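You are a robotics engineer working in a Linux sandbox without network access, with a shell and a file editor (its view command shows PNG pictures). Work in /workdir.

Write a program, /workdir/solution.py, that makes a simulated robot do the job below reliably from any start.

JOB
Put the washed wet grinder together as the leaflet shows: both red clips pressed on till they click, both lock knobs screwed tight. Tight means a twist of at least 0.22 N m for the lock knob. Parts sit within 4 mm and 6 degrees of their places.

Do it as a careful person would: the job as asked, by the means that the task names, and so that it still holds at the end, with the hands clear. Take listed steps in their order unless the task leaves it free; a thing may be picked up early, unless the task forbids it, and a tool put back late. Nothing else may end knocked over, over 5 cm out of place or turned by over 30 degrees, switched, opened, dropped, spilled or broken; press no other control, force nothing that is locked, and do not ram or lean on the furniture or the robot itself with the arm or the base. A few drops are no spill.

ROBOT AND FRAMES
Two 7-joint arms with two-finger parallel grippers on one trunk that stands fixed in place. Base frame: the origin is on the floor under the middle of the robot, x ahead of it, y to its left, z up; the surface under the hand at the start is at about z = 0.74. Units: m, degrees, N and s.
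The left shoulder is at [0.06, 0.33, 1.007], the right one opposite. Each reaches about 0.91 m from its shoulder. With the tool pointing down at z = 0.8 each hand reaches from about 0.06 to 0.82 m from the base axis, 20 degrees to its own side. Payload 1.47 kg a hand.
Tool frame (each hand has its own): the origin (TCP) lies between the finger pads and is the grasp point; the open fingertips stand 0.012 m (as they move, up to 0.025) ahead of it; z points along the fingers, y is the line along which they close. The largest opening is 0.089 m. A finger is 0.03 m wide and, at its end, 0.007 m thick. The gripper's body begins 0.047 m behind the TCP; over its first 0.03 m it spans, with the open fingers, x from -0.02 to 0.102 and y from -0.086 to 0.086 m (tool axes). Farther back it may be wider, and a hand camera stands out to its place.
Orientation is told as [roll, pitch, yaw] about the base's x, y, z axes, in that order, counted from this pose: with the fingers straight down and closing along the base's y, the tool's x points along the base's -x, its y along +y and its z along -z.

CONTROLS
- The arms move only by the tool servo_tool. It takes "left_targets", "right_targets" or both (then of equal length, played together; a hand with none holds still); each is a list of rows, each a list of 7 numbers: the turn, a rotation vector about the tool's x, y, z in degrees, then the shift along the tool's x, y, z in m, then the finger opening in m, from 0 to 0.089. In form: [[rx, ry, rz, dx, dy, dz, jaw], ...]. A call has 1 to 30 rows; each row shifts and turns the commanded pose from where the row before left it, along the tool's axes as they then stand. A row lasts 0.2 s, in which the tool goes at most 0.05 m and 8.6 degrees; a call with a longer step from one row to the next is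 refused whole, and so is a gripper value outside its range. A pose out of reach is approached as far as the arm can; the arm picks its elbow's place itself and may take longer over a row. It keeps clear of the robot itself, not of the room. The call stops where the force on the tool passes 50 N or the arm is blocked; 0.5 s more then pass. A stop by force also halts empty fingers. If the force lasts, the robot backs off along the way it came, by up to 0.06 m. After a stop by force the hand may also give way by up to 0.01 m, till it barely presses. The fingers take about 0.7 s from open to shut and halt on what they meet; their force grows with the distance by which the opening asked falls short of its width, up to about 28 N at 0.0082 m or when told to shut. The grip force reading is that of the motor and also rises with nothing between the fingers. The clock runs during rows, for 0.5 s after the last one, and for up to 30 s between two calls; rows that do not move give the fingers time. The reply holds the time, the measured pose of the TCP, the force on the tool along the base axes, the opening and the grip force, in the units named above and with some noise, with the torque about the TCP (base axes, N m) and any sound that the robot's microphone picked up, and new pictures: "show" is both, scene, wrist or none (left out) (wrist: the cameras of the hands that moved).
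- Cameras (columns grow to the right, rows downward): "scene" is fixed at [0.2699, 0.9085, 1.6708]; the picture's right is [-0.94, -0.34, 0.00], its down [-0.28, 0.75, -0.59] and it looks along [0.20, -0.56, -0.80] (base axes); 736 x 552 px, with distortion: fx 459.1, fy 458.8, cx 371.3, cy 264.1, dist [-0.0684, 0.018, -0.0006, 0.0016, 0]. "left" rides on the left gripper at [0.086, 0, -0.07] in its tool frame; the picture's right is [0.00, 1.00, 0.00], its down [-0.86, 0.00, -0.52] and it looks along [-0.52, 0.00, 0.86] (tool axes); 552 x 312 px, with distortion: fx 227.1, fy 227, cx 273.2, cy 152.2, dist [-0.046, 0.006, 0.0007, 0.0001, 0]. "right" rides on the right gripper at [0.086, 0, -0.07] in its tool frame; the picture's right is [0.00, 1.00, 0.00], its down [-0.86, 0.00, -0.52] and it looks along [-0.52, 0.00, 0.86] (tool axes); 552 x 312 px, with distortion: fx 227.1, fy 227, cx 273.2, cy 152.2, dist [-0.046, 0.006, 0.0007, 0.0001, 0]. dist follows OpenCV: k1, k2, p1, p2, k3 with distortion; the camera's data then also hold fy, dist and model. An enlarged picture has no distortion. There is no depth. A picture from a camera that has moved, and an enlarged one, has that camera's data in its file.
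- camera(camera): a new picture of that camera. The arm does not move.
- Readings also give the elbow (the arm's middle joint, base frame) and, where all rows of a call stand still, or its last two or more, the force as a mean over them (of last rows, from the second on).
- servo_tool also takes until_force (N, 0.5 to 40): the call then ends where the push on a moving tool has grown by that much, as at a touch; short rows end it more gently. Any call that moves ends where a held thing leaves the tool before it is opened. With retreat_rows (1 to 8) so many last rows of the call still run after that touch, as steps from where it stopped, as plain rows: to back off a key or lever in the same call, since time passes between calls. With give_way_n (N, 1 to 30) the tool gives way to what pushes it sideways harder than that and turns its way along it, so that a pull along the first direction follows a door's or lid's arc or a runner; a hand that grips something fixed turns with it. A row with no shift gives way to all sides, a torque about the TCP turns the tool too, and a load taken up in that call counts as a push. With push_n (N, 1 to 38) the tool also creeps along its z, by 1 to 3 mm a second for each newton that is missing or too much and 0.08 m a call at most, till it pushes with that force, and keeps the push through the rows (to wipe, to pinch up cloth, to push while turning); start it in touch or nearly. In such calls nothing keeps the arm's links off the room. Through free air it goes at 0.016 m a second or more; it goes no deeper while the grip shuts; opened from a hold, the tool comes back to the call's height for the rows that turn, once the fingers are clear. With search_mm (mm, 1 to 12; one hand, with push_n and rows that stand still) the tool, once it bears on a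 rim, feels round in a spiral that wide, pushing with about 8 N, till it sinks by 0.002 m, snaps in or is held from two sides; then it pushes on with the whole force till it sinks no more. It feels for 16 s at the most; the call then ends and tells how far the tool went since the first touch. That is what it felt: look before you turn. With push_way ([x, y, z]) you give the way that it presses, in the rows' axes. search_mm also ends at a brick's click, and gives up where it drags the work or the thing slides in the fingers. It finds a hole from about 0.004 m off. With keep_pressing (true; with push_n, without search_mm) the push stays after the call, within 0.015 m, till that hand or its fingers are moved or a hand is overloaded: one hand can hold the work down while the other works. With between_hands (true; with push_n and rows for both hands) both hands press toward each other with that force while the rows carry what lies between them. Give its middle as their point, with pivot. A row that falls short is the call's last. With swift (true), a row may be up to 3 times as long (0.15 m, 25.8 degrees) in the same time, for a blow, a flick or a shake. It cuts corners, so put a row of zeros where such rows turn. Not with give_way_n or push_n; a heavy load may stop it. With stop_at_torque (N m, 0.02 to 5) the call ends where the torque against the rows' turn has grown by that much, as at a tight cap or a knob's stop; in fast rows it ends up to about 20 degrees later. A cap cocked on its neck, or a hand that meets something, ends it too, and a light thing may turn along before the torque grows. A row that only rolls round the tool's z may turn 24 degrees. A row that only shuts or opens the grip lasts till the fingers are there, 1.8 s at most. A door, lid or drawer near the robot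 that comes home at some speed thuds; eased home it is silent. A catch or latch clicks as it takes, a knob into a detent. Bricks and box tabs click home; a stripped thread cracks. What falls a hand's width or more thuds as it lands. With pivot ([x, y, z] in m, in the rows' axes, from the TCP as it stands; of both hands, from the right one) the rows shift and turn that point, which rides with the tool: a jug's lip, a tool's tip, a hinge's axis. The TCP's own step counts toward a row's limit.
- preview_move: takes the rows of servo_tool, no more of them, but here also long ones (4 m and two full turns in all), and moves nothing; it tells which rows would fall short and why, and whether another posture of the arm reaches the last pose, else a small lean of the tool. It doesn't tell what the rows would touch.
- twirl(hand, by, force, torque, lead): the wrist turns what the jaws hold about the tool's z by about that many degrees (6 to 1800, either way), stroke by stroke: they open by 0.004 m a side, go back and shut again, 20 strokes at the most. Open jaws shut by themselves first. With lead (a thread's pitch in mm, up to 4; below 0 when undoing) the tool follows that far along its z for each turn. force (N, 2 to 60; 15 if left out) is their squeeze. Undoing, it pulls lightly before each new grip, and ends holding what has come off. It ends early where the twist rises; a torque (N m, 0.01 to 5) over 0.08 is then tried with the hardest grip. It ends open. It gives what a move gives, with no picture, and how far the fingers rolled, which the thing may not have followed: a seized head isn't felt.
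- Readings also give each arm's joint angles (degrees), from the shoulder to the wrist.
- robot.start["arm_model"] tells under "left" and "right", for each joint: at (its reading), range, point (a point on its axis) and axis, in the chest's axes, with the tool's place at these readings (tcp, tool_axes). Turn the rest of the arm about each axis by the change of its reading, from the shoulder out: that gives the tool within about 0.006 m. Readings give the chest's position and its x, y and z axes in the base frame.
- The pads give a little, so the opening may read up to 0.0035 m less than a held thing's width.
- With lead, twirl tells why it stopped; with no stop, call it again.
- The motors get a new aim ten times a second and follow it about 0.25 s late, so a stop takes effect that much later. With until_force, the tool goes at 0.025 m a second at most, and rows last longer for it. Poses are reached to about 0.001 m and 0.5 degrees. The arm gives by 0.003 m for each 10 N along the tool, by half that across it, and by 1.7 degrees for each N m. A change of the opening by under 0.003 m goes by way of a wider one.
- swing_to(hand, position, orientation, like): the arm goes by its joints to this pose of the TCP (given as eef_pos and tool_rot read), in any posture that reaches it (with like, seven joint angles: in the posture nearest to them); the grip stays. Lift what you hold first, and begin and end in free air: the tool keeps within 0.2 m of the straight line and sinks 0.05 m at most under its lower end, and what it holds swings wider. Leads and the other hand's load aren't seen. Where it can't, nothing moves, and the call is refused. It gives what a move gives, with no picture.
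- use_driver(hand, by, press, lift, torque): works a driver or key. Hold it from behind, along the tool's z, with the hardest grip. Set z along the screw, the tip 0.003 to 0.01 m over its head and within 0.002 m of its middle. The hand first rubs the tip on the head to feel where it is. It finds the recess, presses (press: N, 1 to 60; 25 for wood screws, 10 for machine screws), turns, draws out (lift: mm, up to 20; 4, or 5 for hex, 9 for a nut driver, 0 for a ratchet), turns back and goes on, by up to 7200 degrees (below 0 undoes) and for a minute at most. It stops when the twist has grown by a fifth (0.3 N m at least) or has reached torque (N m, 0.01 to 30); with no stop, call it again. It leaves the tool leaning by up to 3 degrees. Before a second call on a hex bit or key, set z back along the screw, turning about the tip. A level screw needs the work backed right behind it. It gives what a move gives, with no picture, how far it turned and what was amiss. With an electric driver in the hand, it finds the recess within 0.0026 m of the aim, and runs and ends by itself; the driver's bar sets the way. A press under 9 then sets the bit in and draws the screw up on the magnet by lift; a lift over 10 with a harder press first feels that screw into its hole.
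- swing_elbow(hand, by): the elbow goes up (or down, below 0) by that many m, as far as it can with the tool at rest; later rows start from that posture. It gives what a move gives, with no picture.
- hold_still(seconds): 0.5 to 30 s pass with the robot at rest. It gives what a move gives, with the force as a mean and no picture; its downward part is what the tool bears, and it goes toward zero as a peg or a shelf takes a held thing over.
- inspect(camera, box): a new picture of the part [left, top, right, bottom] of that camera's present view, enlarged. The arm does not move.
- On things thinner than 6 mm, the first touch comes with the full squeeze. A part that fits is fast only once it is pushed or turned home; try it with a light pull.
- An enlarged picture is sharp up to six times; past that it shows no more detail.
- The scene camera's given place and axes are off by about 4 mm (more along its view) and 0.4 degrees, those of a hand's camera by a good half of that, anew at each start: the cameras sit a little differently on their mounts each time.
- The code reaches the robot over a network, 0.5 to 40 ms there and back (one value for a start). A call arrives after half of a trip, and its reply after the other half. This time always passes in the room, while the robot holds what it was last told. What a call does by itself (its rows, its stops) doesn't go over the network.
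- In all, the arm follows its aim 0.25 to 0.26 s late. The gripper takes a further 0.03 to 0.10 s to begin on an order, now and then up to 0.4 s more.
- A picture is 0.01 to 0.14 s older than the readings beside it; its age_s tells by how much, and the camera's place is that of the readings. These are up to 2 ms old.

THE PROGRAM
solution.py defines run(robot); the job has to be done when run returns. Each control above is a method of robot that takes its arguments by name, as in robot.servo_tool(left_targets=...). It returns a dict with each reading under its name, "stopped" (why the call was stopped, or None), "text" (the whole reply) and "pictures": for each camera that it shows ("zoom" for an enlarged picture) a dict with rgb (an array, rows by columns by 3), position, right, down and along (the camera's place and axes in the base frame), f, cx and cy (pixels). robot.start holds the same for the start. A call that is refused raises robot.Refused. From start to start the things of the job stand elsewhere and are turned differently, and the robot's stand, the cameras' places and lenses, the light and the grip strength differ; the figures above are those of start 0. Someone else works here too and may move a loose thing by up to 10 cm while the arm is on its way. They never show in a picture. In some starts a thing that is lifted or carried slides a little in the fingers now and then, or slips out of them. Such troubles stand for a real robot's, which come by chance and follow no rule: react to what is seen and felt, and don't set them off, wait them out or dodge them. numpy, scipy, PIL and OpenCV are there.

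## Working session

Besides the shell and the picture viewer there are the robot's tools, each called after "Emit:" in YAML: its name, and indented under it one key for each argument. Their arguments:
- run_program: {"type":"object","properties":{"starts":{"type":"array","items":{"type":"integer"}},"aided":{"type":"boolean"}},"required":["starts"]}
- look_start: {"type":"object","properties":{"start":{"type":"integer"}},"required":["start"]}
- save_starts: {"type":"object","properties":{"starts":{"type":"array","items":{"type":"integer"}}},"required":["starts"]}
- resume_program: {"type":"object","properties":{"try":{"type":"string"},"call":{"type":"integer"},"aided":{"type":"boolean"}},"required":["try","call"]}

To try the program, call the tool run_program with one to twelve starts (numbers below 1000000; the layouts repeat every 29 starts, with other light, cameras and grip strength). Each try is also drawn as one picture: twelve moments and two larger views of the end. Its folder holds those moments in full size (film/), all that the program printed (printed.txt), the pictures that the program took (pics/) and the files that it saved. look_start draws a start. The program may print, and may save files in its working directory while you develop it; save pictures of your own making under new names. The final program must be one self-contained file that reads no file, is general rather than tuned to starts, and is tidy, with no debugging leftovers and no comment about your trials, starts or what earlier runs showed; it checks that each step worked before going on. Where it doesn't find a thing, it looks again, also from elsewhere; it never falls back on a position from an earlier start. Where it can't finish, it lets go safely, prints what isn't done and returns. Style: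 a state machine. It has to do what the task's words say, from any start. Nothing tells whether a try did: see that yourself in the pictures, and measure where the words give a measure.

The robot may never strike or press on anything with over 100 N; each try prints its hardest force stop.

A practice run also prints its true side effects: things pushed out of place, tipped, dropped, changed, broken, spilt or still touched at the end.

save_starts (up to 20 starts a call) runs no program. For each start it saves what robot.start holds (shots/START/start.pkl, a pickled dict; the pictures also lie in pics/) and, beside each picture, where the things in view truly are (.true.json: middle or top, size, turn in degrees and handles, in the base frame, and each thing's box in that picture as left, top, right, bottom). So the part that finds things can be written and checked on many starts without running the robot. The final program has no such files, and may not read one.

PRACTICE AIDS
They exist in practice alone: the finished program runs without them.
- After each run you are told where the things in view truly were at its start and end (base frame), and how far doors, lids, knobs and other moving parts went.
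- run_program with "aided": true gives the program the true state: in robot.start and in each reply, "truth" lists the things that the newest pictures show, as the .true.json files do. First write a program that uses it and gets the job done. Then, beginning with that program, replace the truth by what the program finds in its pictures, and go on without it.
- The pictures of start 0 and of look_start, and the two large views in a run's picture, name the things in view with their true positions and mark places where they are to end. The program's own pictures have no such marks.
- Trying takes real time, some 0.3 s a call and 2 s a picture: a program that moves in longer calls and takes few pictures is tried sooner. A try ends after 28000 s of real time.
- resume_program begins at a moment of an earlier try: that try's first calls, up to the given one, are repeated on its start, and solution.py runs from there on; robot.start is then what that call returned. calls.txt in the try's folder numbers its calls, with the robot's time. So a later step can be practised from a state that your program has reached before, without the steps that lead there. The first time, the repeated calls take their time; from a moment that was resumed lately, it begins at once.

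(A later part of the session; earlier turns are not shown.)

```bash
cd /workdir; cat src/e_bench.py
```

```text
# ---------------------------------------------------------------- room to move

LINK_RADIUS = 0.06
SIDE_ROOM = 0.51
WOUND = math.radians(75)


class Bench:
    """What stands on the worktop, and the ways round it."""

    def __init__(self, rig):
        self.rig = rig
        self.things = [Thing(PEDESTAL, shift(*hand.shoulder[:2], TABLE)) for hand in rig.hands]
        self.places = np.zeros((0, 2))

    @property
    def extent(self):
        """The corners of the part of the worktop that things have been seen on."""
        return self.places.min(0), self.places.max(0)

    def note_places(self):
        middles = [thing.middle[:2] for thing in self.things if thing.kind is not PEDESTAL]
        self.places = np.r_[self.places, np.reshape(middles, (-1, 2))]

    def all(self, kind):
        return [thing for thing in self.things if thing.kind is kind]

    def one(self, kind):
        return self.all(kind)[0]

    def loose(self, *kinds):
        return [thing for thing in self.things if thing.kind in (kinds or HANDLES) and not thing.support]

    def missing(self):
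        """The kinds of which too few have been seen clearly."""
        return [kind for kind in LARGE + SMALL if sum(thing.score > CLEAR for thing in self.all(kind)) < kind.count]

    def correct(self, thing, frame):
        """Take a new pose for a thing, and for all that is fitted on it."""
        change = frame @ inverse(thing.frame)
        for rider in self.things:
            if rider.support is thing:
                self.correct(rider, change @ rider.frame)
        thing.frame = frame

    def screens(self, *skip):
        return [(thing.kind.bulk, thing.frame) for thing in self.things if thing not in skip]

    def gap(self, points, skip=(), cap=0.04):
        """The least distance from the points to any thing, or to the side of the work space."""
        low, high = points.min(0), points.max(0)
        side = min(-SIDE_ROOM, self.rig.right.reading("eef_pos")[1] - 0.12, self.places[:, 1].min(initial=0) - 0.17)
        gaps = [cap, low[1] - side]
        for thing in self.things:
            middle, size = thing.middle, np.linalg.norm(thing.kind.high - thing.kind.middle) + cap
            if thing not in skip and (low < middle + size).all() and (high > middle - size).all():
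                gaps.append(thing.gap(points, cap))
        return min(gaps)

    def arms_apart(self, hand, joints, other_joints):
        lines = hand.outline(joints)[:, None] - self.rig.other(hand).outline(other_joints)
        return np.linalg.norm(lines, axis=2).min() - 2 * LINK_RADIUS

    def arm_fits(self, hand, joints, other_joints, slack=0.0):
        """Whether the arm's links keep off the things and the other arm."""
        links = hand.links(joints)
        return (self.arms_apart(hand, joints, other_joints) > 0.025 - 4 * slack and links[:, 0].min() > -0.2 - 4 * slack
                and self.gap(links, self.all(PEDESTAL) + [hand.load], 0.1) > LINK_RADIUS - slack)

    def body(self, hand):
        """Points on the hand and on what it holds, in the tool's frame."""
        parts = list(hand_points(round(hand.width / MM)))
        if hand.load:
            parts.append(apply(hand.load.in_hand, hand.load.kind.bulk.point))
        return np.concatenate(parts)

    def arch(self, hand, poses, margin):
        """The poses, lifted like a taut string over what stands in the way, and over any loose part wherever it is."""
        body = self.body(hand)
        floor = max([TABLE] + [thing.top for thing in self.loose() if thing is not hand.load]) + 0.015
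        heights = []
        for frame in poses:
            points = apply(frame, body)
            least = max(0.0, floor - points[:, 2].min())
            lift = next((lift for lift in np.arange(least, 0.45, 0.012)
                         if self.gap(points + lift * UP, [hand.load]) >= margin), None)
            if lift is None:
                return None
            heights.append(frame[2, 3] + lift)
        lifted = [height > frame[2, 3] for height, frame in zip(heights, poses)]
        heights = [max([heights[i]] + [heights[k] for k in (i - 1, i + 1) if 0 <= k < len(poses) and lifted[k]])
                   for i in range(len(poses))]
        for i, k in itertools.combinations(range(len(poses)), 2):
            heights[i:k + 1] = np.maximum(heights[i:k + 1], np.linspace(heights[i], heights[k], k + 1 - i))
        return [raised(frame, height - frame[2, 3]) for height, frame in zip(heights, poses)] + [poses[-1]]

    def legs(self, hand, poses, slack):
        """The poses, cut where the elbow has to be swung up again; None if the arm can't follow them."""
        joints, other_joints, legs = hand.joints, self.rig.other(hand).joints, [[]]
        for count, frame in enumerate(poses):
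            joints = hand.solve(frame, joints)
            if joints is None or abs(joints[6]) > max(math.radians(171), abs(hand.joints[6])):
                return None
            if count > 1 and not self.arm_fits(hand, joints, other_joints, slack):
                return None
            legs[-1].append(frame)
            level = hand.levelled(joints) if count % 3 == 2 and count < len(poses) - 3 else None
            if level is not None:
                joints = level
                legs.append([])
        return legs

    def route(self, hand, goal):
        """A clear way for the hand to the goal, in legs, or None."""
        goal_joints = hand.posture(goal)
        if goal_joints is None:
            return None
        for (margin, slack), bulge in itertools.product(((0.03, 0.0), (0.014, 0.003), (0.009, 0.007)),
                                                        (0.0, -0.08, 0.07, -0.16)):
            poses = self.arch(hand, hand.sweep(goal, goal_joints, bulge), margin)
            legs = poses and self.legs(hand, poses, slack)
            if legs:
                return legs
        return None

    def unwind(self, hand):
        """Rise clear of the things and swing the arm, by its joints, back to the posture with the elbow up."""
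        body, other_joints = self.body(hand), self.rig.other(hand).joints
        high = hand.above(hand.tool, max(0.0, TABLE + 0.34 - hand.tool[2, 3]))
        first, last = hand.solve(high, hand.joints), hand.posture(high)
        if first is None or last is None:
            return
        way = np.r_[np.linspace(hand.joints, first, 4)[1:], np.linspace(first, last, 16)]
        if all(self.arm_fits(hand, joints, other_joints, 0.003)
               and self.gap(apply(hand.chain(joints)[2], body), [hand.load]) > 0.02 for joints in way):
            hand.go([high], 0.03)
            hand.use("swing_to", position=list(hand.reading("eef_pos")), orientation=list(hand.reading("tool_rot")),
                     like=np.degrees(last).tolist())

    def ready(self, hand):
        """Bring the arm into the posture that routes start from."""
        if abs(hand.joints[2]) > WOUND and not (hand.load and hand.load.kind is DRUM):
            self.unwind(hand)
        hand.raise_elbow()

    def travel(self, hand, goal):
        """Take the hand to the goal; tells whether there was a way."""
        if distance(hand.tool, goal) < 3 * MM and angle_between(hand.tool, goal) < 1:
            return True
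        self.ready(hand)
        legs = self.route(hand, goal)
        for poses in legs or ():
            hand.go(poses, 0.035 if hand.load else 0.048, 7.0 if hand.load else 8.4)
            hand.raise_elbow()
        return bool(legs)

    def make_way(self, hand):
        """Park the hand that isn't about to work; where it has no way, the other one is parked first."""
        other = self.rig.other(hand)
        if not self.travel(other, other.park) and self.travel(hand, hand.park):
            self.travel(other, other.park)


# ---------------------------------------------------------------- grips

class Grip:
    """The tool's pose in a part's frame; the fingers shut across `width` and reach `depth` down beside the part."""

    def __init__(self, frame, width, depth, cost):
        self.frame, self.width, self.depth, self.cost = frame, width, depth, cost


class Handle:
    """Where an upright part is gripped (mm, its own frame): the fingers shut across `width` at `centres`.

    They reach down to `lowest`; `yaws` are the ways the tool may face, `rolls` its turns round a stone's axle."""

    def __init__(self, width, centres, lowest, yaws, rolls=(0,)):
        self.width, self.centres, self.lowest = width * MM, np.array(centres) * MM, lowest * MM
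        self.yaws, self.rolls = yaws, rolls

    def poses(self, pitch):
        for centre, yaw, roll in itertools.product(self.centres, self.yaws, self.rolls):
            frame = tool_pose((0, 0, 0), yaw, pitch)
            corners = apply(frame, [[x, 0, tip_reach(self.width)] for x in (-0.015, 0.015)]) + centre
            depth = (corners[:, 2].min() - self.lowest) / -frame[2, 2]
            yield shift(*centre) @ turn("x", roll) @ frame @ shift(z=depth)


ANY_WAY = range(0, 360, 15)
HANDLES = {  # the first one serves for fitting the part, the others only for moving it
    COUPLER: [Handle(56, [(0, 0, 8)], 2.5, ANY_WAY)],
    DRUM: [Handle(6, [(-100.5, 0, 100)], 74, (90, 270))],
    BUSH: [Handle(22, [(0, 0, 7)], 2.5, ANY_WAY)],
    CRADLE: [Handle(20, [(0, 0, 85)], 68, ANY_WAY)],
    STONE: [Handle(56, [(0, 0, 28)], 21.5, (0, 180)), Handle(56, [(0, 0, 28)], 21.5, (0, 180), (-24, -12, 12, 24)),
            Handle(46, [(0, 0, 28)], 34, (90, 270))],
    CLIP: [Handle(27, [(-3, 0, 10), (3, 0, 10)], 4.5, (0, 180)), Handle(17, [(0, 0, 10)], 3, (90, 270))],
    WIPER: [Handle(17.6, [(0, -3, 33)], 20, (90, 270))],
    LID: [Handle(39, [(0, 0, 18)], 12, ANY_WAY)],
    ARM: [Handle(40, [(105, 0, 7), (80, 0, 7)], 2.5, (0, 180))],
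    KNOB: [Handle(32, [(0, 0, 14)], 6, ANY_WAY)],
}
PITCHES = ((0,), (12, -12), (24, -24), (34, -34), (44, -44))


@functools.lru_cache(maxsize=None)
def upright_grips(kind, handles=None, tiers=None):
    """The grips by the first so many handles, at the first so many tiers of pitch."""
    return [Grip(frame, handle.width, kind.high[2] - handle.lowest, 0.8 * tier + 0.5 * rank)
            for rank, handle in enumerate(HANDLES[kind][:handles]) for tier, group in enumerate(PITCHES[:tiers])
            for pitch in group for frame in handle.poses(pitch)]


def pinch(kind, before, after, yaw, pitch, cost):
    """A grip on a part resting at `before` that lets it be set down as at `after`, and the pose to let go at; or None.

    A wiper may be caught askew, since that only turns it about its own length."""
    before, after = turn("z", yaw) @ before, turn("z", yaw) @ after
    points, axes = apply(before, kind.look.point), tool_pose((0, 0, 0), 0, pitch)[:3, :3]
    across, askew = points[:, 1], 4 * MM if kind is WIPER else 0.05 * MM
    tips = apply(before, kind.middle) * [1, 0, 0] + [[x, 0, z] for x in np.arange(-0.024, 0.025, 1.5 * MM)
                                                     for z in np.arange(0, 0.04, MM)]
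    corners = tips[:, None] + np.outer([-0.015, 0.015], axes[:, 0])
    drop = np.maximum(0, 2.4 * MM - apply(after @ inverse(before), corners)[..., 2].min(1))
    aside, _, behind = np.moveaxis((tips[:, None] - points) @ axes, 2, 0)
    caught = (np.abs(aside) < 0.016) & (behind > -MM)
    low, high = np.where(caught, across, 1).min(1), np.where(caught, across, -1).max(1)
    bite = np.minimum(*((behind * (np.abs(aside) < 0.013) * (np.abs(across - edge[:, None]) < askew)).max(1)
                        for edge in (low, high)))
    off_centre = np.abs((apply(before, kind.middle) - tips) @ axes[:, 0])
    sound = (bite > 5 * MM) & (drop < 0.01) & (corners[..., 2].min(1) > 2.4 * MM) & (high - low > 0.011)
    best = np.argmax(sound - np.abs(bite - 0.018) - 0.2 * off_centre - 2 * drop)
    if not sound[best]:
        return None
    width, tip = high[best] - low[best], tips[best] + [0, (low[best] + high[best]) / 2, 0]
    frame = inverse(before) @ pose(tip, axes) @ shift(z=-tip_reach(width))
    return Grip(frame, width, points[:, 2].max() - corners[best, :, 2].min(), cost), raised(after, drop[best])


def swinging_pinches(kind, tilt, rolls):
    """Pinches that swing a fallen part up by as much as a quarter turn.

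    The tool leans one way at first and the other way at last, less far to the side of its camera."""
    swing = min(tilt, 90)
    return list(filter(None, (pinch(kind, kind.resting(tilt, roll), kind.resting(tilt - swing, roll), yaw, share * swing, cost)
                              for roll in rolls for yaw, share, cost in ((0, 0.58, 0.0), (180, -0.42, 2.0)))))


def level_grips(kind, rest):
    """Grips for moving a fallen part as it lies."""
    found = (pinch(kind, rest, rest, yaw, pitch, 0.8 * tier + 0.5 * (yaw % 180 > 0))
             for tier, group in enumerate(PITCHES) for pitch in group for yaw in range(0, 360, 90))
    return [grip for grip, _ in filter(None, found)]


# ---------------------------------------------------------------- planning

IMPOSSIBLE = math.inf
RELEASE = 0.008
HOVER = 0.022
HANGING = 58.0
FALLEN = 30.0
DEAR = 8.0


def alike(kind, frame):
    """The poses in which a part looks the same."""
    return [frame @ turn("z", angle) for angle in range(0, 360, kind.period or 15)]


class Move:
    """One part taken by one hand from where it lies to a target pose."""

    def __init__(self, cost, hand, thing, grip, opening, target):
        self.cost, self.hand, self.thing, self.grip = cost, hand, thing, grip
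        self.opening, self.origin, self.target = opening, thing.frame, target


def cheapest(moves):
    return min(filter(None, moves), key=lambda move: move.cost, default=None)


class Planner:
    """Chooses hands, grips and places."""

    def __init__(self, bench):
        self.bench, self.rig = bench, bench.rig
        self.parked = {hand: hand.posture(hand.park) for hand in self.rig.hands}
        self.movers = dict.fromkeys(self.rig.hands, 2.5)
        self.failed = []

    def arm_cost(self, hand, tool, rise):
        """The cost of the arm's posture with the tool at this pose, and straight above it."""
        cost, parked = 0.0, self.parked[self.rig.other(hand)]
        for frame in (tool, raised(tool, rise)):
            joints = hand.posture(frame)
            if joints is None or not self.bench.arm_fits(hand, joints, parked):
                return IMPOSSIBLE
            degrees = np.abs(np.degrees(joints))
            cost = max(cost, (max(0, degrees[6] - 120) / 30) ** 2 + (max(0, degrees[3] - 158) / 12) ** 2
                       + (max(0, 62 - degrees[3]) / 14) ** 2 + (max(0, degrees[4] - 50) / 30) ** 2
                       + (max(0, 0.07 - self.bench.arms_apart(hand, joints, parked)) / 0.02) ** 2)
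        return cost

    def hand_cost(self, tool, openings, thing, frame):
        """The cost of how near the hand comes to things, with `thing` standing at `frame`, and of a poor view."""
        tips, rest = (apply(tool, np.concatenate(points))
                      for points in zip(*(hand_points(round(opening / MM)) for opening in openings)))
        tips, rest = (np.r_[points, points + 0.018 * UP] for points in (tips, rest))
        tip_gap = self.bench.gap(tips, [thing], 0.012)
        rest_gap = min(self.bench.gap(rest, [thing], 0.02), Thing(thing.kind, frame).gap(apply(tool, PALM), 0.02),
                       rest[:, 2].min() - TABLE)
        if tip_gap < 1.2 * MM or rest_gap < 3.5 * MM or tips[:, 2].min() < TABLE + 1.5 * MM:
            return IMPOSSIBLE
        slant = 180 - lean(tool @ CAMERA)
        return (max(0, 0.01 - tip_gap) / 0.005) ** 2 + (max(0, 0.016 - rest_gap) / 0.007) ** 2 + max(0, slant - 35) / 15

    def history_cost(self, hand, tool):
        """A hand that has failed costs more, and most with a grip like the one that it failed with."""
        return sum(1 + 2 * (angle_between(tool, tried) < 40) for other, tried in self.failed if other is hand)

    def pick_cost(self, hand, thing, grip):
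        """The cost of taking the thing with this grip, and the best opening."""
        tool, width = thing.frame @ grip.frame, grip.width
        cost = self.arm_cost(hand, tool, 0.07) + self.history_cost(hand, tool)
        if cost == IMPOSSIBLE:
            return cost, None
        return min((cost + extra + self.hand_cost(tool, (width, width + spare), thing, thing.frame), width + spare)
                   for spare, extra in ((0.018, 0.0), (0.009, 0.6)))

    def put_cost(self, hand, thing, grip, target, rise):
        tool, openings = target @ grip.frame, (grip.width, grip.width + RELEASE)
        cost = self.arm_cost(hand, tool, rise)
        return cost if cost == IMPOSSIBLE else cost + self.hand_cost(tool, openings, thing, target)

    def best_move(self, hands, thing, grips, targets, rise):
        """The best way to take the thing to any of the target poses, or None; `hands` maps each to its cost."""
        def outlay(way):
            return hands[way[0]] + way[1].cost

        best, least, puts = None, IMPOSSIBLE, {}
        for start, ways in itertools.groupby(sorted(itertools.product(hands, grips), key=outlay), outlay):
            picks = [(*self.pick_cost(hand, thing, grip), hand, grip) for hand, grip in ways if start < least]
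            for (cost, opening, hand, grip), target in itertools.product(sorted(picks, key=lambda pick: pick[0]), targets):
                if start + cost < least:
                    key = (hand, grip.width, *np.round(target @ grip.frame, 3).flat)
                    if key not in puts:
                        puts[key] = self.put_cost(hand, thing, grip, target, rise)
                    total = start + cost + puts[key] + angle_between(thing.frame, target) / 600
                    if total < least:
                        best, least = Move(total, hand, thing, grip, opening, target), total
        return best

    def fitting(self, fitters, thing, seat, targets, tiers=4):
        """The best move that takes the thing straight to a seat, or None."""
        if thing.kind is DRUM:
            return self.rolling_move(fitters, thing, targets)
        grips = upright_grips(thing.kind, 1, 1 if seat.thread else tiers)
        return self.best_move(fitters, thing, grips, targets, seat.entry + 0.014)

    def free_spots(self, thing):
        """Places among the parts with room round them, those in easy reach of both hands first."""
        low, high = self.bench.extent
        spots = [np.array([x, y, TABLE]) for x in np.arange(low[0] + 0.02, high[0], 0.025)
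                 for y in np.arange(low[1], high[1], 0.025)]
        ring = np.c_[circle(thing.kind.radius, count=12), np.full(12, 0.005)]
        ring = np.r_[ring, ring * [0.5, 0.5, 1], [[0, 0, 0.005]]]
        ranked = []
        for spot in spots:
            room = self.bench.gap(spot + ring, [thing], 0.07)
            strain = sum((np.linalg.norm((spot - hand.shoulder)[:2]) - 0.48) ** 2 for hand in self.rig.hands)
            if room > 0.02 and spot[0] - thing.kind.radius > low[0] - 0.02:
                ranked.append((30 * strain + 20 * (0.07 - room), spot))
        kept = []
        for _, spot in sorted(ranked, key=lambda item: item[0]):
            if all(np.linalg.norm(spot - other) > 0.05 for other in kept):
                kept.append(spot)
        return kept[:8]

    def relay(self, thing, rest, move_on, move_to):
        """A move (from `move_to`) that rests the thing at a free spot where `move_on` finds its next move, or None."""
        kind, origin, best = thing.kind, thing.frame, None
        angles = range(0, 360 if lean(rest) > FALLEN else kind.period or 1, 45)
        for spot in self.free_spots(thing):
            for staged in turned(kind, spot, angles, rest):
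                thing.frame = staged
                onward = move_on()
                thing.frame = origin
                move = onward and (best is None or onward.cost < best.cost) and move_to(staged)
                if move:
                    move.cost += onward.cost
                    best = cheapest([best, move])
            if best:
                return best
        return None

    def staging(self, fitters, thing, seat, targets):
        """A move to a free spot from which an upright thing can be taken on to a seat, or None."""
        def move_to(staged):
            if thing.kind is DRUM:
                return self.rolling_move(self.movers, thing, alike(DRUM, staged))
            return self.best_move(self.movers, thing, upright_grips(thing.kind), alike(thing.kind, staged), 0.04)

        return self.relay(thing, np.eye(4), lambda: self.fitting(fitters, thing, seat, targets, 2), move_to)

    def righting(self, thing):
        """A move that stands a fallen thing up, or lays an overturned one on its side; else one that turns it to suit."""
        kind, tilt = thing.kind, lean(thing.frame)
        roll = math.degrees(math.atan2(thing.frame[2, 1], -thing.frame[2, 0]))
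        pinches = swinging_pinches(kind, tilt, range(0, 360, 90) if tilt > 170 else [roll])
        spots = self.free_spots(thing)

        def swing():
            moves = (cheapest(self.best_move(self.movers, thing, [grip], turned(kind, spot, range(0, 360, 30), after), 0.04)
                              for grip, after in pinches) for spot in spots)
            return next(filter(None, moves), None)

        direct = swing()
        if direct and direct.cost < DEAR + 4:
            return direct
        rest = kind.resting(tilt, roll)
        grips = level_grips(kind, rest)
        return cheapest([direct, self.relay(thing, rest, swing,
                                            lambda staged: self.best_move(self.movers, thing, grips, [staged], 0.04))])

    def rolling_cost(self, hand, drum, frame, grip):
        """The cost of rolling the drum over its edge between standing at `frame` and hanging from the hand."""
        edge = apply(frame, [0.104, 0, -0.02])
        if edge[2] < TABLE:
            borne = edge[0] > self.bench.extent[0][0] - 0.02
        else:
            base = self.bench.one(BASE)
            borne = BASE.bulk.holds(apply(inverse(base.frame), [edge]), -0.011)[0]
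        cost = self.hand_cost(frame @ grip.frame, (0.004, 0.024), drum, frame) if borne else IMPOSSIBLE
        for angle in np.linspace(0, HANGING, 4):
            if cost < IMPOSSIBLE:
                points = apply(tipped(frame, angle), DRUM.bulk.point)
                points = points[(points[:, 2] > frame[2, 3] + 0.025) | (edge[2] < TABLE)]
                gap = self.bench.gap(points, [drum, self.bench.one(COUPLER)], 0.025)
                cost += IMPOSSIBLE if angle and gap < 0.004 else ((0.025 - gap) / 0.02) ** 2
                cost += self.arm_cost(hand, tipped(frame, angle) @ grip.frame, 0.1) / 4
        return cost

    def rolling_move(self, hands, drum, targets):
        """The drum is too heavy to be held level by friction, so it is rolled up, carried hanging and rolled down."""
        moves = []
        for hand, grip in itertools.product(hands, upright_grips(DRUM, 1, 1)):
            ups = [(self.rolling_cost(hand, drum, frame, grip) + self.history_cost(hand, frame @ grip.frame), frame)
                   for frame in alike(DRUM, drum.frame)]
            downs = [(self.rolling_cost(hand, drum, on_foot(target), grip), target) for target in targets]
            for (up, origin), (down, target) in itertools.product(ups, downs):
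                if up + down < IMPOSSIBLE:
                    cost = hands[hand] + up + down + angle_between(origin, target) / 200
                    moves.append(Move(cost, hand, drum, grip, 0.024, target))
                    moves[-1].origin = origin
        return cheapest(moves)


def on_foot(target):
    """Where the drum would stand on its foot; on the coupler it sits a little higher."""
    return raised(target, -3 * MM) if target[2, 3] > TABLE + 0.04 else target
```

```bash
cd /workdir; cat src/g_eyes.py
```

```text
# ---------------------------------------------------------------- finding and measuring

CUBE = np.array(list(itertools.product((-1, 1), repeat=3)))
SUPPORT_SPREAD = {BASE: spread(0.6, 0.6, 0.2, 0.03, 0.03, 0.15), DRUM: spread(1.5, 1.5, 0.3, 0.1, 0.1, 0),
                  CRADLE: spread(1, 1, 0.3, 0.25, 0.25, 8)}
SLIDES = ((0, 0), (5, 0), (-5, 0), (10, 0), (2, 10), (2, -10), (15, 0), (10, 10), (10, -10), (20, 0), (25, 0))


def nearest_alike(kind, frame, like):
    """Of the poses in which the part looks as at `frame`, the one turned most nearly as `like`."""
    twist = heading(inverse(frame) @ like)
    return frame @ turn("z", twist - wrap(twist, kind.period) if kind.period else twist)


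def overlap(thing, other):
    """Whether two things would take up the same room."""
    def core(one):
        return apply(one.frame, one.kind.middle + 0.7 * (one.kind.bulk.point - one.kind.middle))
    return min(thing.gap(core(other), 0.01), other.gap(core(thing), 0.01)) < 0


class Eyes:
    """Finds things and measures them with the cameras."""

    def __init__(self, bench):
        self.bench, self.rig = bench, bench.rig
        self.scene = View(self.rig.robot.start["pictures"]["scene"], np.eye(4))
        self.overviews = []
        self.all_upright = True

    def zoom(self, hand, points, margin):
        return hand.close_up((np.asarray(points)[:, None] + margin * CUBE).reshape(-1, 3))

    def zoom_on(self, hand, kind, frame, margin):
        view = self.zoom(hand, apply(frame, kind.box), margin)
        if view is None:
            raise Setback(f"the {kind.name} is out of view")
        return view

    def look_from(self, hand, point, range_, spin, slant=0):
        """Aim the camera at the point, as near the slant as the arm allows; tells whether the hand got there."""
        goals = [hand.aim(point, range_, spin, outward) for outward in (0, 15, 31, 45)]
        for goal in sorted(goals, key=lambda goal: abs(180 - lean(goal @ CAMERA) - slant)):
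            if self.bench.gap(apply(goal, self.bench.body(hand))) > 0.025 and self.bench.travel(hand, goal):
                hand.wait()
                return True
        return False

    def look_out(self, point, range_, spins):
        """Bring a camera over the point; gives its hand, or None."""
        for hand in self.rig.hands[::1 if point[1] > -0.05 else -1]:
            self.bench.make_way(hand)
            if any(self.look_from(hand, point, range_, spin) for spin in spins):
                hand.set_jaw(max(hand.jaw, WIDE * (self.bench.gap(apply(hand.tool, hand_points(89)[1])) > 0.02)))
                return hand
        return None

    # finding

    def find_leaflet(self):
        """The leaflet is the tallest thing, so it is placed roughly from the scene camera before the arms move."""
        for guess in sightings(self.scene, LEAFLET, np.array([0.7, 0.15, TABLE]), 0.4, [])[:1]:
            self.bench.things.append(Thing(LEAFLET, guess.frame))

    def refine_leaflet(self, view):
        """No one picture of a hand's camera shows all of the leaflet, so it is fitted to all of them together."""
        self.overviews.append(view)
        for leaflet in self.bench.all(LEAFLET):
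            guesses = sightings(view, LEAFLET, np.r_[leaflet.middle[:2], TABLE], 0.2, [])
            frames = [fit(LEAFLET.look, guess.frame, self.overviews, spread(8, 8, 0, 0, 0, 2), 0.012)
                      for guess in [leaflet] + guesses]
            leaflet.frame = max(frames, key=lambda frame: evidence(LEAFLET, frame, self.overviews + [self.scene], [], 4 * MM))

    def rests(self, kind):
        return UPRIGHT if self.all_upright else kind.rests

    def scan(self, hand, view):
        """Take in what the hand's camera shows; each likely thing is tried in an enlarged picture."""
        along = view.frame[:3, 2]
        centre = view.eye + along * (TABLE - view.eye[2]) / along[2]
        for kind in LARGE + SMALL:
            if sum(thing.score > SURE for thing in self.bench.all(kind)) == kind.count:
                continue
            screens = self.bench.screens(*[thing for thing in self.bench.things if thing.score <= SURE and (
                thing.kind in SMALL or thing.kind is kind)])
            for guess in sightings(view, kind, centre, 0.42, screens, self.rests(kind))[:kind.count + 1]:
                if guess.score > 0.25:
                    self.confirm(hand, guess, screens)

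    def confirm(self, hand, guess, screens):
        kind = guess.kind
        if any(other.score > SURE for other in self.rivals(Thing(kind, guess.frame))):
            return
        best = self.sight_closely(hand, kind, guess.frame, screens, [raised(rest, TABLE) for rest in self.rests(kind)])
        if best and best.score > SEEN:
            thing = Thing(kind, best.frame, best.score)
            thing.sighting, thing.upset, rivals = best, len(self.rests(kind)) > 1, self.rivals(thing)
            if all(rival.score < thing.score for rival in rivals):
                self.bench.things = [other for other in self.bench.things if other not in rivals] + [thing]

    def rivals(self, thing):
        """The known things that can't be right if this one is."""
        rivals = [other for other in self.bench.things if other.kind is not LEAFLET and overlap(thing, other)]
        twins = sorted((other for other in self.bench.all(thing.kind) if other not in rivals), key=lambda twin: -twin.score)
        return rivals + twins[thing.kind.count - 1:]

    def sight_closely(self, hand, kind, frame, screens, rests):
        """The pose of a thing expected at `frame`, from an enlarged picture; another must show clearly better."""
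        view = self.zoom(hand, apply(frame, kind.box), 0.012)
        if view is None:
            return None
        first = Sighting(view, kind, frame, 3 * MM, screens)
        others = [Sighting(view, kind, reversed_about(frame, [0, 0, 0]), 3 * MM, screens)] if kind is WIPER else []
        if first.score < 0.55 and kind is not BASE:
            place = apply(frame, kind.middle) * [1, 1, 0]
            others += sight_near(view, kind, place, 0.02 if kind is WIPER else 0.012, screens, rests)
        return best_first([first] + [other for other in others if other.score > first.score + 0.04])[0]

    def relocate(self, hand, thing):
        """Measure a loose thing anew; tells whether it is still about where it was."""
        best = self.sight_closely(hand, thing.kind, thing.frame, self.bench.screens(thing), [thing.frame])
        if best is None or best.score <= SEEN:
            return False
        thing.frame, thing.score, thing.sighting = nearest_alike(thing.kind, best.frame, thing.frame), best.score, best
        return True

    def view_round(self, thing):
        """Enlarged pictures of a thing, taken at a slant from several sides."""
        views, place = [], thing.middle
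        hand = self.look_out(place, 0.3, (180, 90, 270))
        for spin in (90, 180, 270, 330, 30) if hand else ():
            if len(views) < 4 and any(self.look_from(hand, place, range_, spin, 31) for range_ in (0.2, 0.28)):
                views.append(self.zoom(hand, [place], thing.kind.radius + 0.012))
        return [view for view in views if view]

    def tell_rest(self, thing, views):
        """Find which way up a thing lies; tells whether the views show it at all."""
        kind, screens, place = thing.kind, self.bench.screens(thing), np.r_[thing.middle[:2], TABLE]
        frames = [sighting.frame for view, rest in itertools.product(views[:3], kind.rests)
                  for sighting in sight_near(view, kind, place, 0.016, screens, [rest])[:1]]
        frames = [fit(kind.look, frame, views, spread(3, 3, 0, 0, 0, 8), 3 * MM, screens, pose(apply(frame, kind.middle)))
                  for frame in [thing.frame] + frames + [reversed_about(frame, kind.middle) for frame in frames]]
        thing.frame = max(frames, key=lambda frame: evidence(kind, frame, views, screens))
        thing.score, thing.upset = agreement(kind, thing.frame, views, screens), False
        return thing.score > SEEN

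    def recheck(self, hand, view):
        """Forget the loose things in plain view that are no longer where they were."""
        for thing in self.bench.loose():
            plain = Match(view, thing.kind.look, thing.frame, self.bench.screens(thing)).share > 0.9
            if plain and not self.relocate(hand, thing):
                self.bench.things.remove(thing)

    # measuring

    def calibrate(self, hand):
        """Measure the base from several sides, and with it how the camera sits on the hand."""
        base = self.bench.one(BASE)
        known = self.rig.other(hand).calibrated
        drive, studs = apply(base.frame, [[0, 0, 0.09], [STUD_X * MM, 0, 0.235]])
        ring = apply(base.frame, np.c_[circle(108), np.full(48, 84)] * MM)
        pair = apply(base.frame, [[STUD_X * MM, y * MM, 0.235] for y in (-STUD_Y, STUD_Y)])
        self.bench.make_way(hand)
        views = []
        for point, range_, spin in ((drive, 0.22, 270), (studs, 0.18, 270), (studs, 0.18, 180), (drive, 0.28, 180),
                                    (drive, 0.22, 90), (studs, 0.18, 90), (studs, 0.2, 30), (drive, 0.27, 30)):
            if self.look_from(hand, point, range_, spin):
                views += ([self.zoom(hand, [drive], 0.012), self.zoom(hand, ring, 0)] if point is drive
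                          else [self.zoom(hand, pair, 0.022)])
        views = [view for view in views if view]
        if len(views) < (3 if known else 6):
            return
        screens = self.bench.screens(base)
        unsure = spread(0.6, 0.6, 0.2, 0.03, 0.03, 0.15) if known else spread(6, 6, 0.5, 0.01, 0.01, 2)
        frame = fit_coarsely(BASE.look, base.frame, views, unsure)
        for reach in (3 * MM, 1.5 * MM):
            frame = fit(BASE.look, frame, views, unsure, reach, screens, mount_unsure=spread(3, 3, 3, 0.4, 0.4, 0.4))
        hand.calibrated = agreement(BASE, frame, views, screens) > SURE
        if not hand.calibrated:
            hand.mount[:] = np.eye(4)
        elif not known:
            base.frame, base.score = frame, 1.0

    def refit(self):
        """Place the things anew along their lines of sight, now that the cameras are known better."""
        for thing in self.bench.loose():
            if thing.sighting:
                eye, middle = thing.sighting.view.eye, thing.middle
                ray = apply(thing.sighting.view.frame, thing.sighting.line) - eye
                thing.frame = shift(*(eye + ray * (middle[2] - eye[2]) / ray[2] - middle)) @ thing.frame

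    def measure_grip(self, hand, thing):
        """Where the thing is in the shut hand while it still stands."""
        hand.wait()
        view = self.zoom_on(hand, thing.kind, thing.frame, 0.006)
        thing.frame = fit(thing.kind.look, thing.frame, [view], spread(3, 3, 0.1, 0.1, 0.1, 5), 2.5 * MM,
                          self.bench.screens(thing), pose(thing.middle))
        thing.in_hand = inverse(view.tool) @ thing.frame

    def measure_slide(self, hand):
        """Allow for any slide of the held thing, which goes down along the pads and round their middle."""
        thing, shape = hand.load, hand.load.kind.look
        hand.wait()
        view = self.zoom_on(hand, thing.kind, hand.tool @ thing.in_hand, 0.012)
        held, screens = view.tool @ thing.in_hand, self.bench.screens(thing)
        across = view.tool[:3, 1]
        upward = unit(UP - across * across[2])
        pads = pose(apply(view.tool, [0, 0, 0.01]), np.c_[cross(across, upward), across, upward])
        rated = [(Match(view, shape, held, screens).quality() + 0.03, held)]
        for drop, tilt in SLIDES:
            start = pads @ shift(z=-drop * MM) @ turn("y", tilt) @ inverse(pads) @ held
            frame = fit(shape, start, [view], spread(0.7, 0.3, 4, 0.5, 5, 2), 3 * MM, screens, pads)
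            match = Match(view, shape, frame, screens)
            if len(match.index) > 15 and match.quality() > SEEN:
                rated.append((match.quality() - 0.02 * bool(drop), frame))
            if max(quality for quality, _ in rated) > 0.55:
                break
        thing.frame = max(rated, key=lambda item: item[0])[1]
        thing.in_hand = inverse(view.tool) @ thing.frame

    def view_support(self, hand, support, seat):
        """Pictures of what the held part is to sit on: of all of it, and of the seat."""
        hand.wait()
        views = [self.zoom(hand, apply(support.frame, support.kind.box), 0), self.zoom(hand, [seat[:3, 3]], 0.035)]
        views = [view for view in views if view]
        for view in views:
            view.screens.append((hand.load.kind.bulk, view.tool @ hand.load.in_hand))
        return views

    def measure_support(self, hand, support, views):
        """The support's pose as this hand's camera sees it."""
        screens = self.bench.screens(support, hand.load)
        frame = fit(support.kind.look, support.frame, views, SUPPORT_SPREAD[support.kind], 3 * MM, screens)
        if agreement(support.kind, frame, views, screens) < 0.2:
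            return support.frame
        if support.support:
            self.bench.correct(support, frame)
        return frame

    def measure_fitted(self, hand, thing):
        """The pose of a part that has just been let go, or None if it doesn't show there."""
        hand.wait()
        kind, screens = thing.kind, self.bench.screens(thing)
        view = self.zoom_on(hand, kind, thing.frame, 0.024 if kind is WIPER else 0.008)
        starts = [thing.frame] + ([reversed_about(thing.frame, [0, 0, 0])] if kind is WIPER else [])
        frames = [fit(kind.look, start, [view], spread(1.5, 1.5, 1.5, 1.5, 1.5, 5), 2.5 * MM, screens,
                      pose(apply(start, kind.middle))) for start in starts]
        frame = max(frames, key=lambda frame: evidence(kind, frame, [view], screens))
        return frame if agreement(kind, frame, [view], screens) > SEEN else None
```

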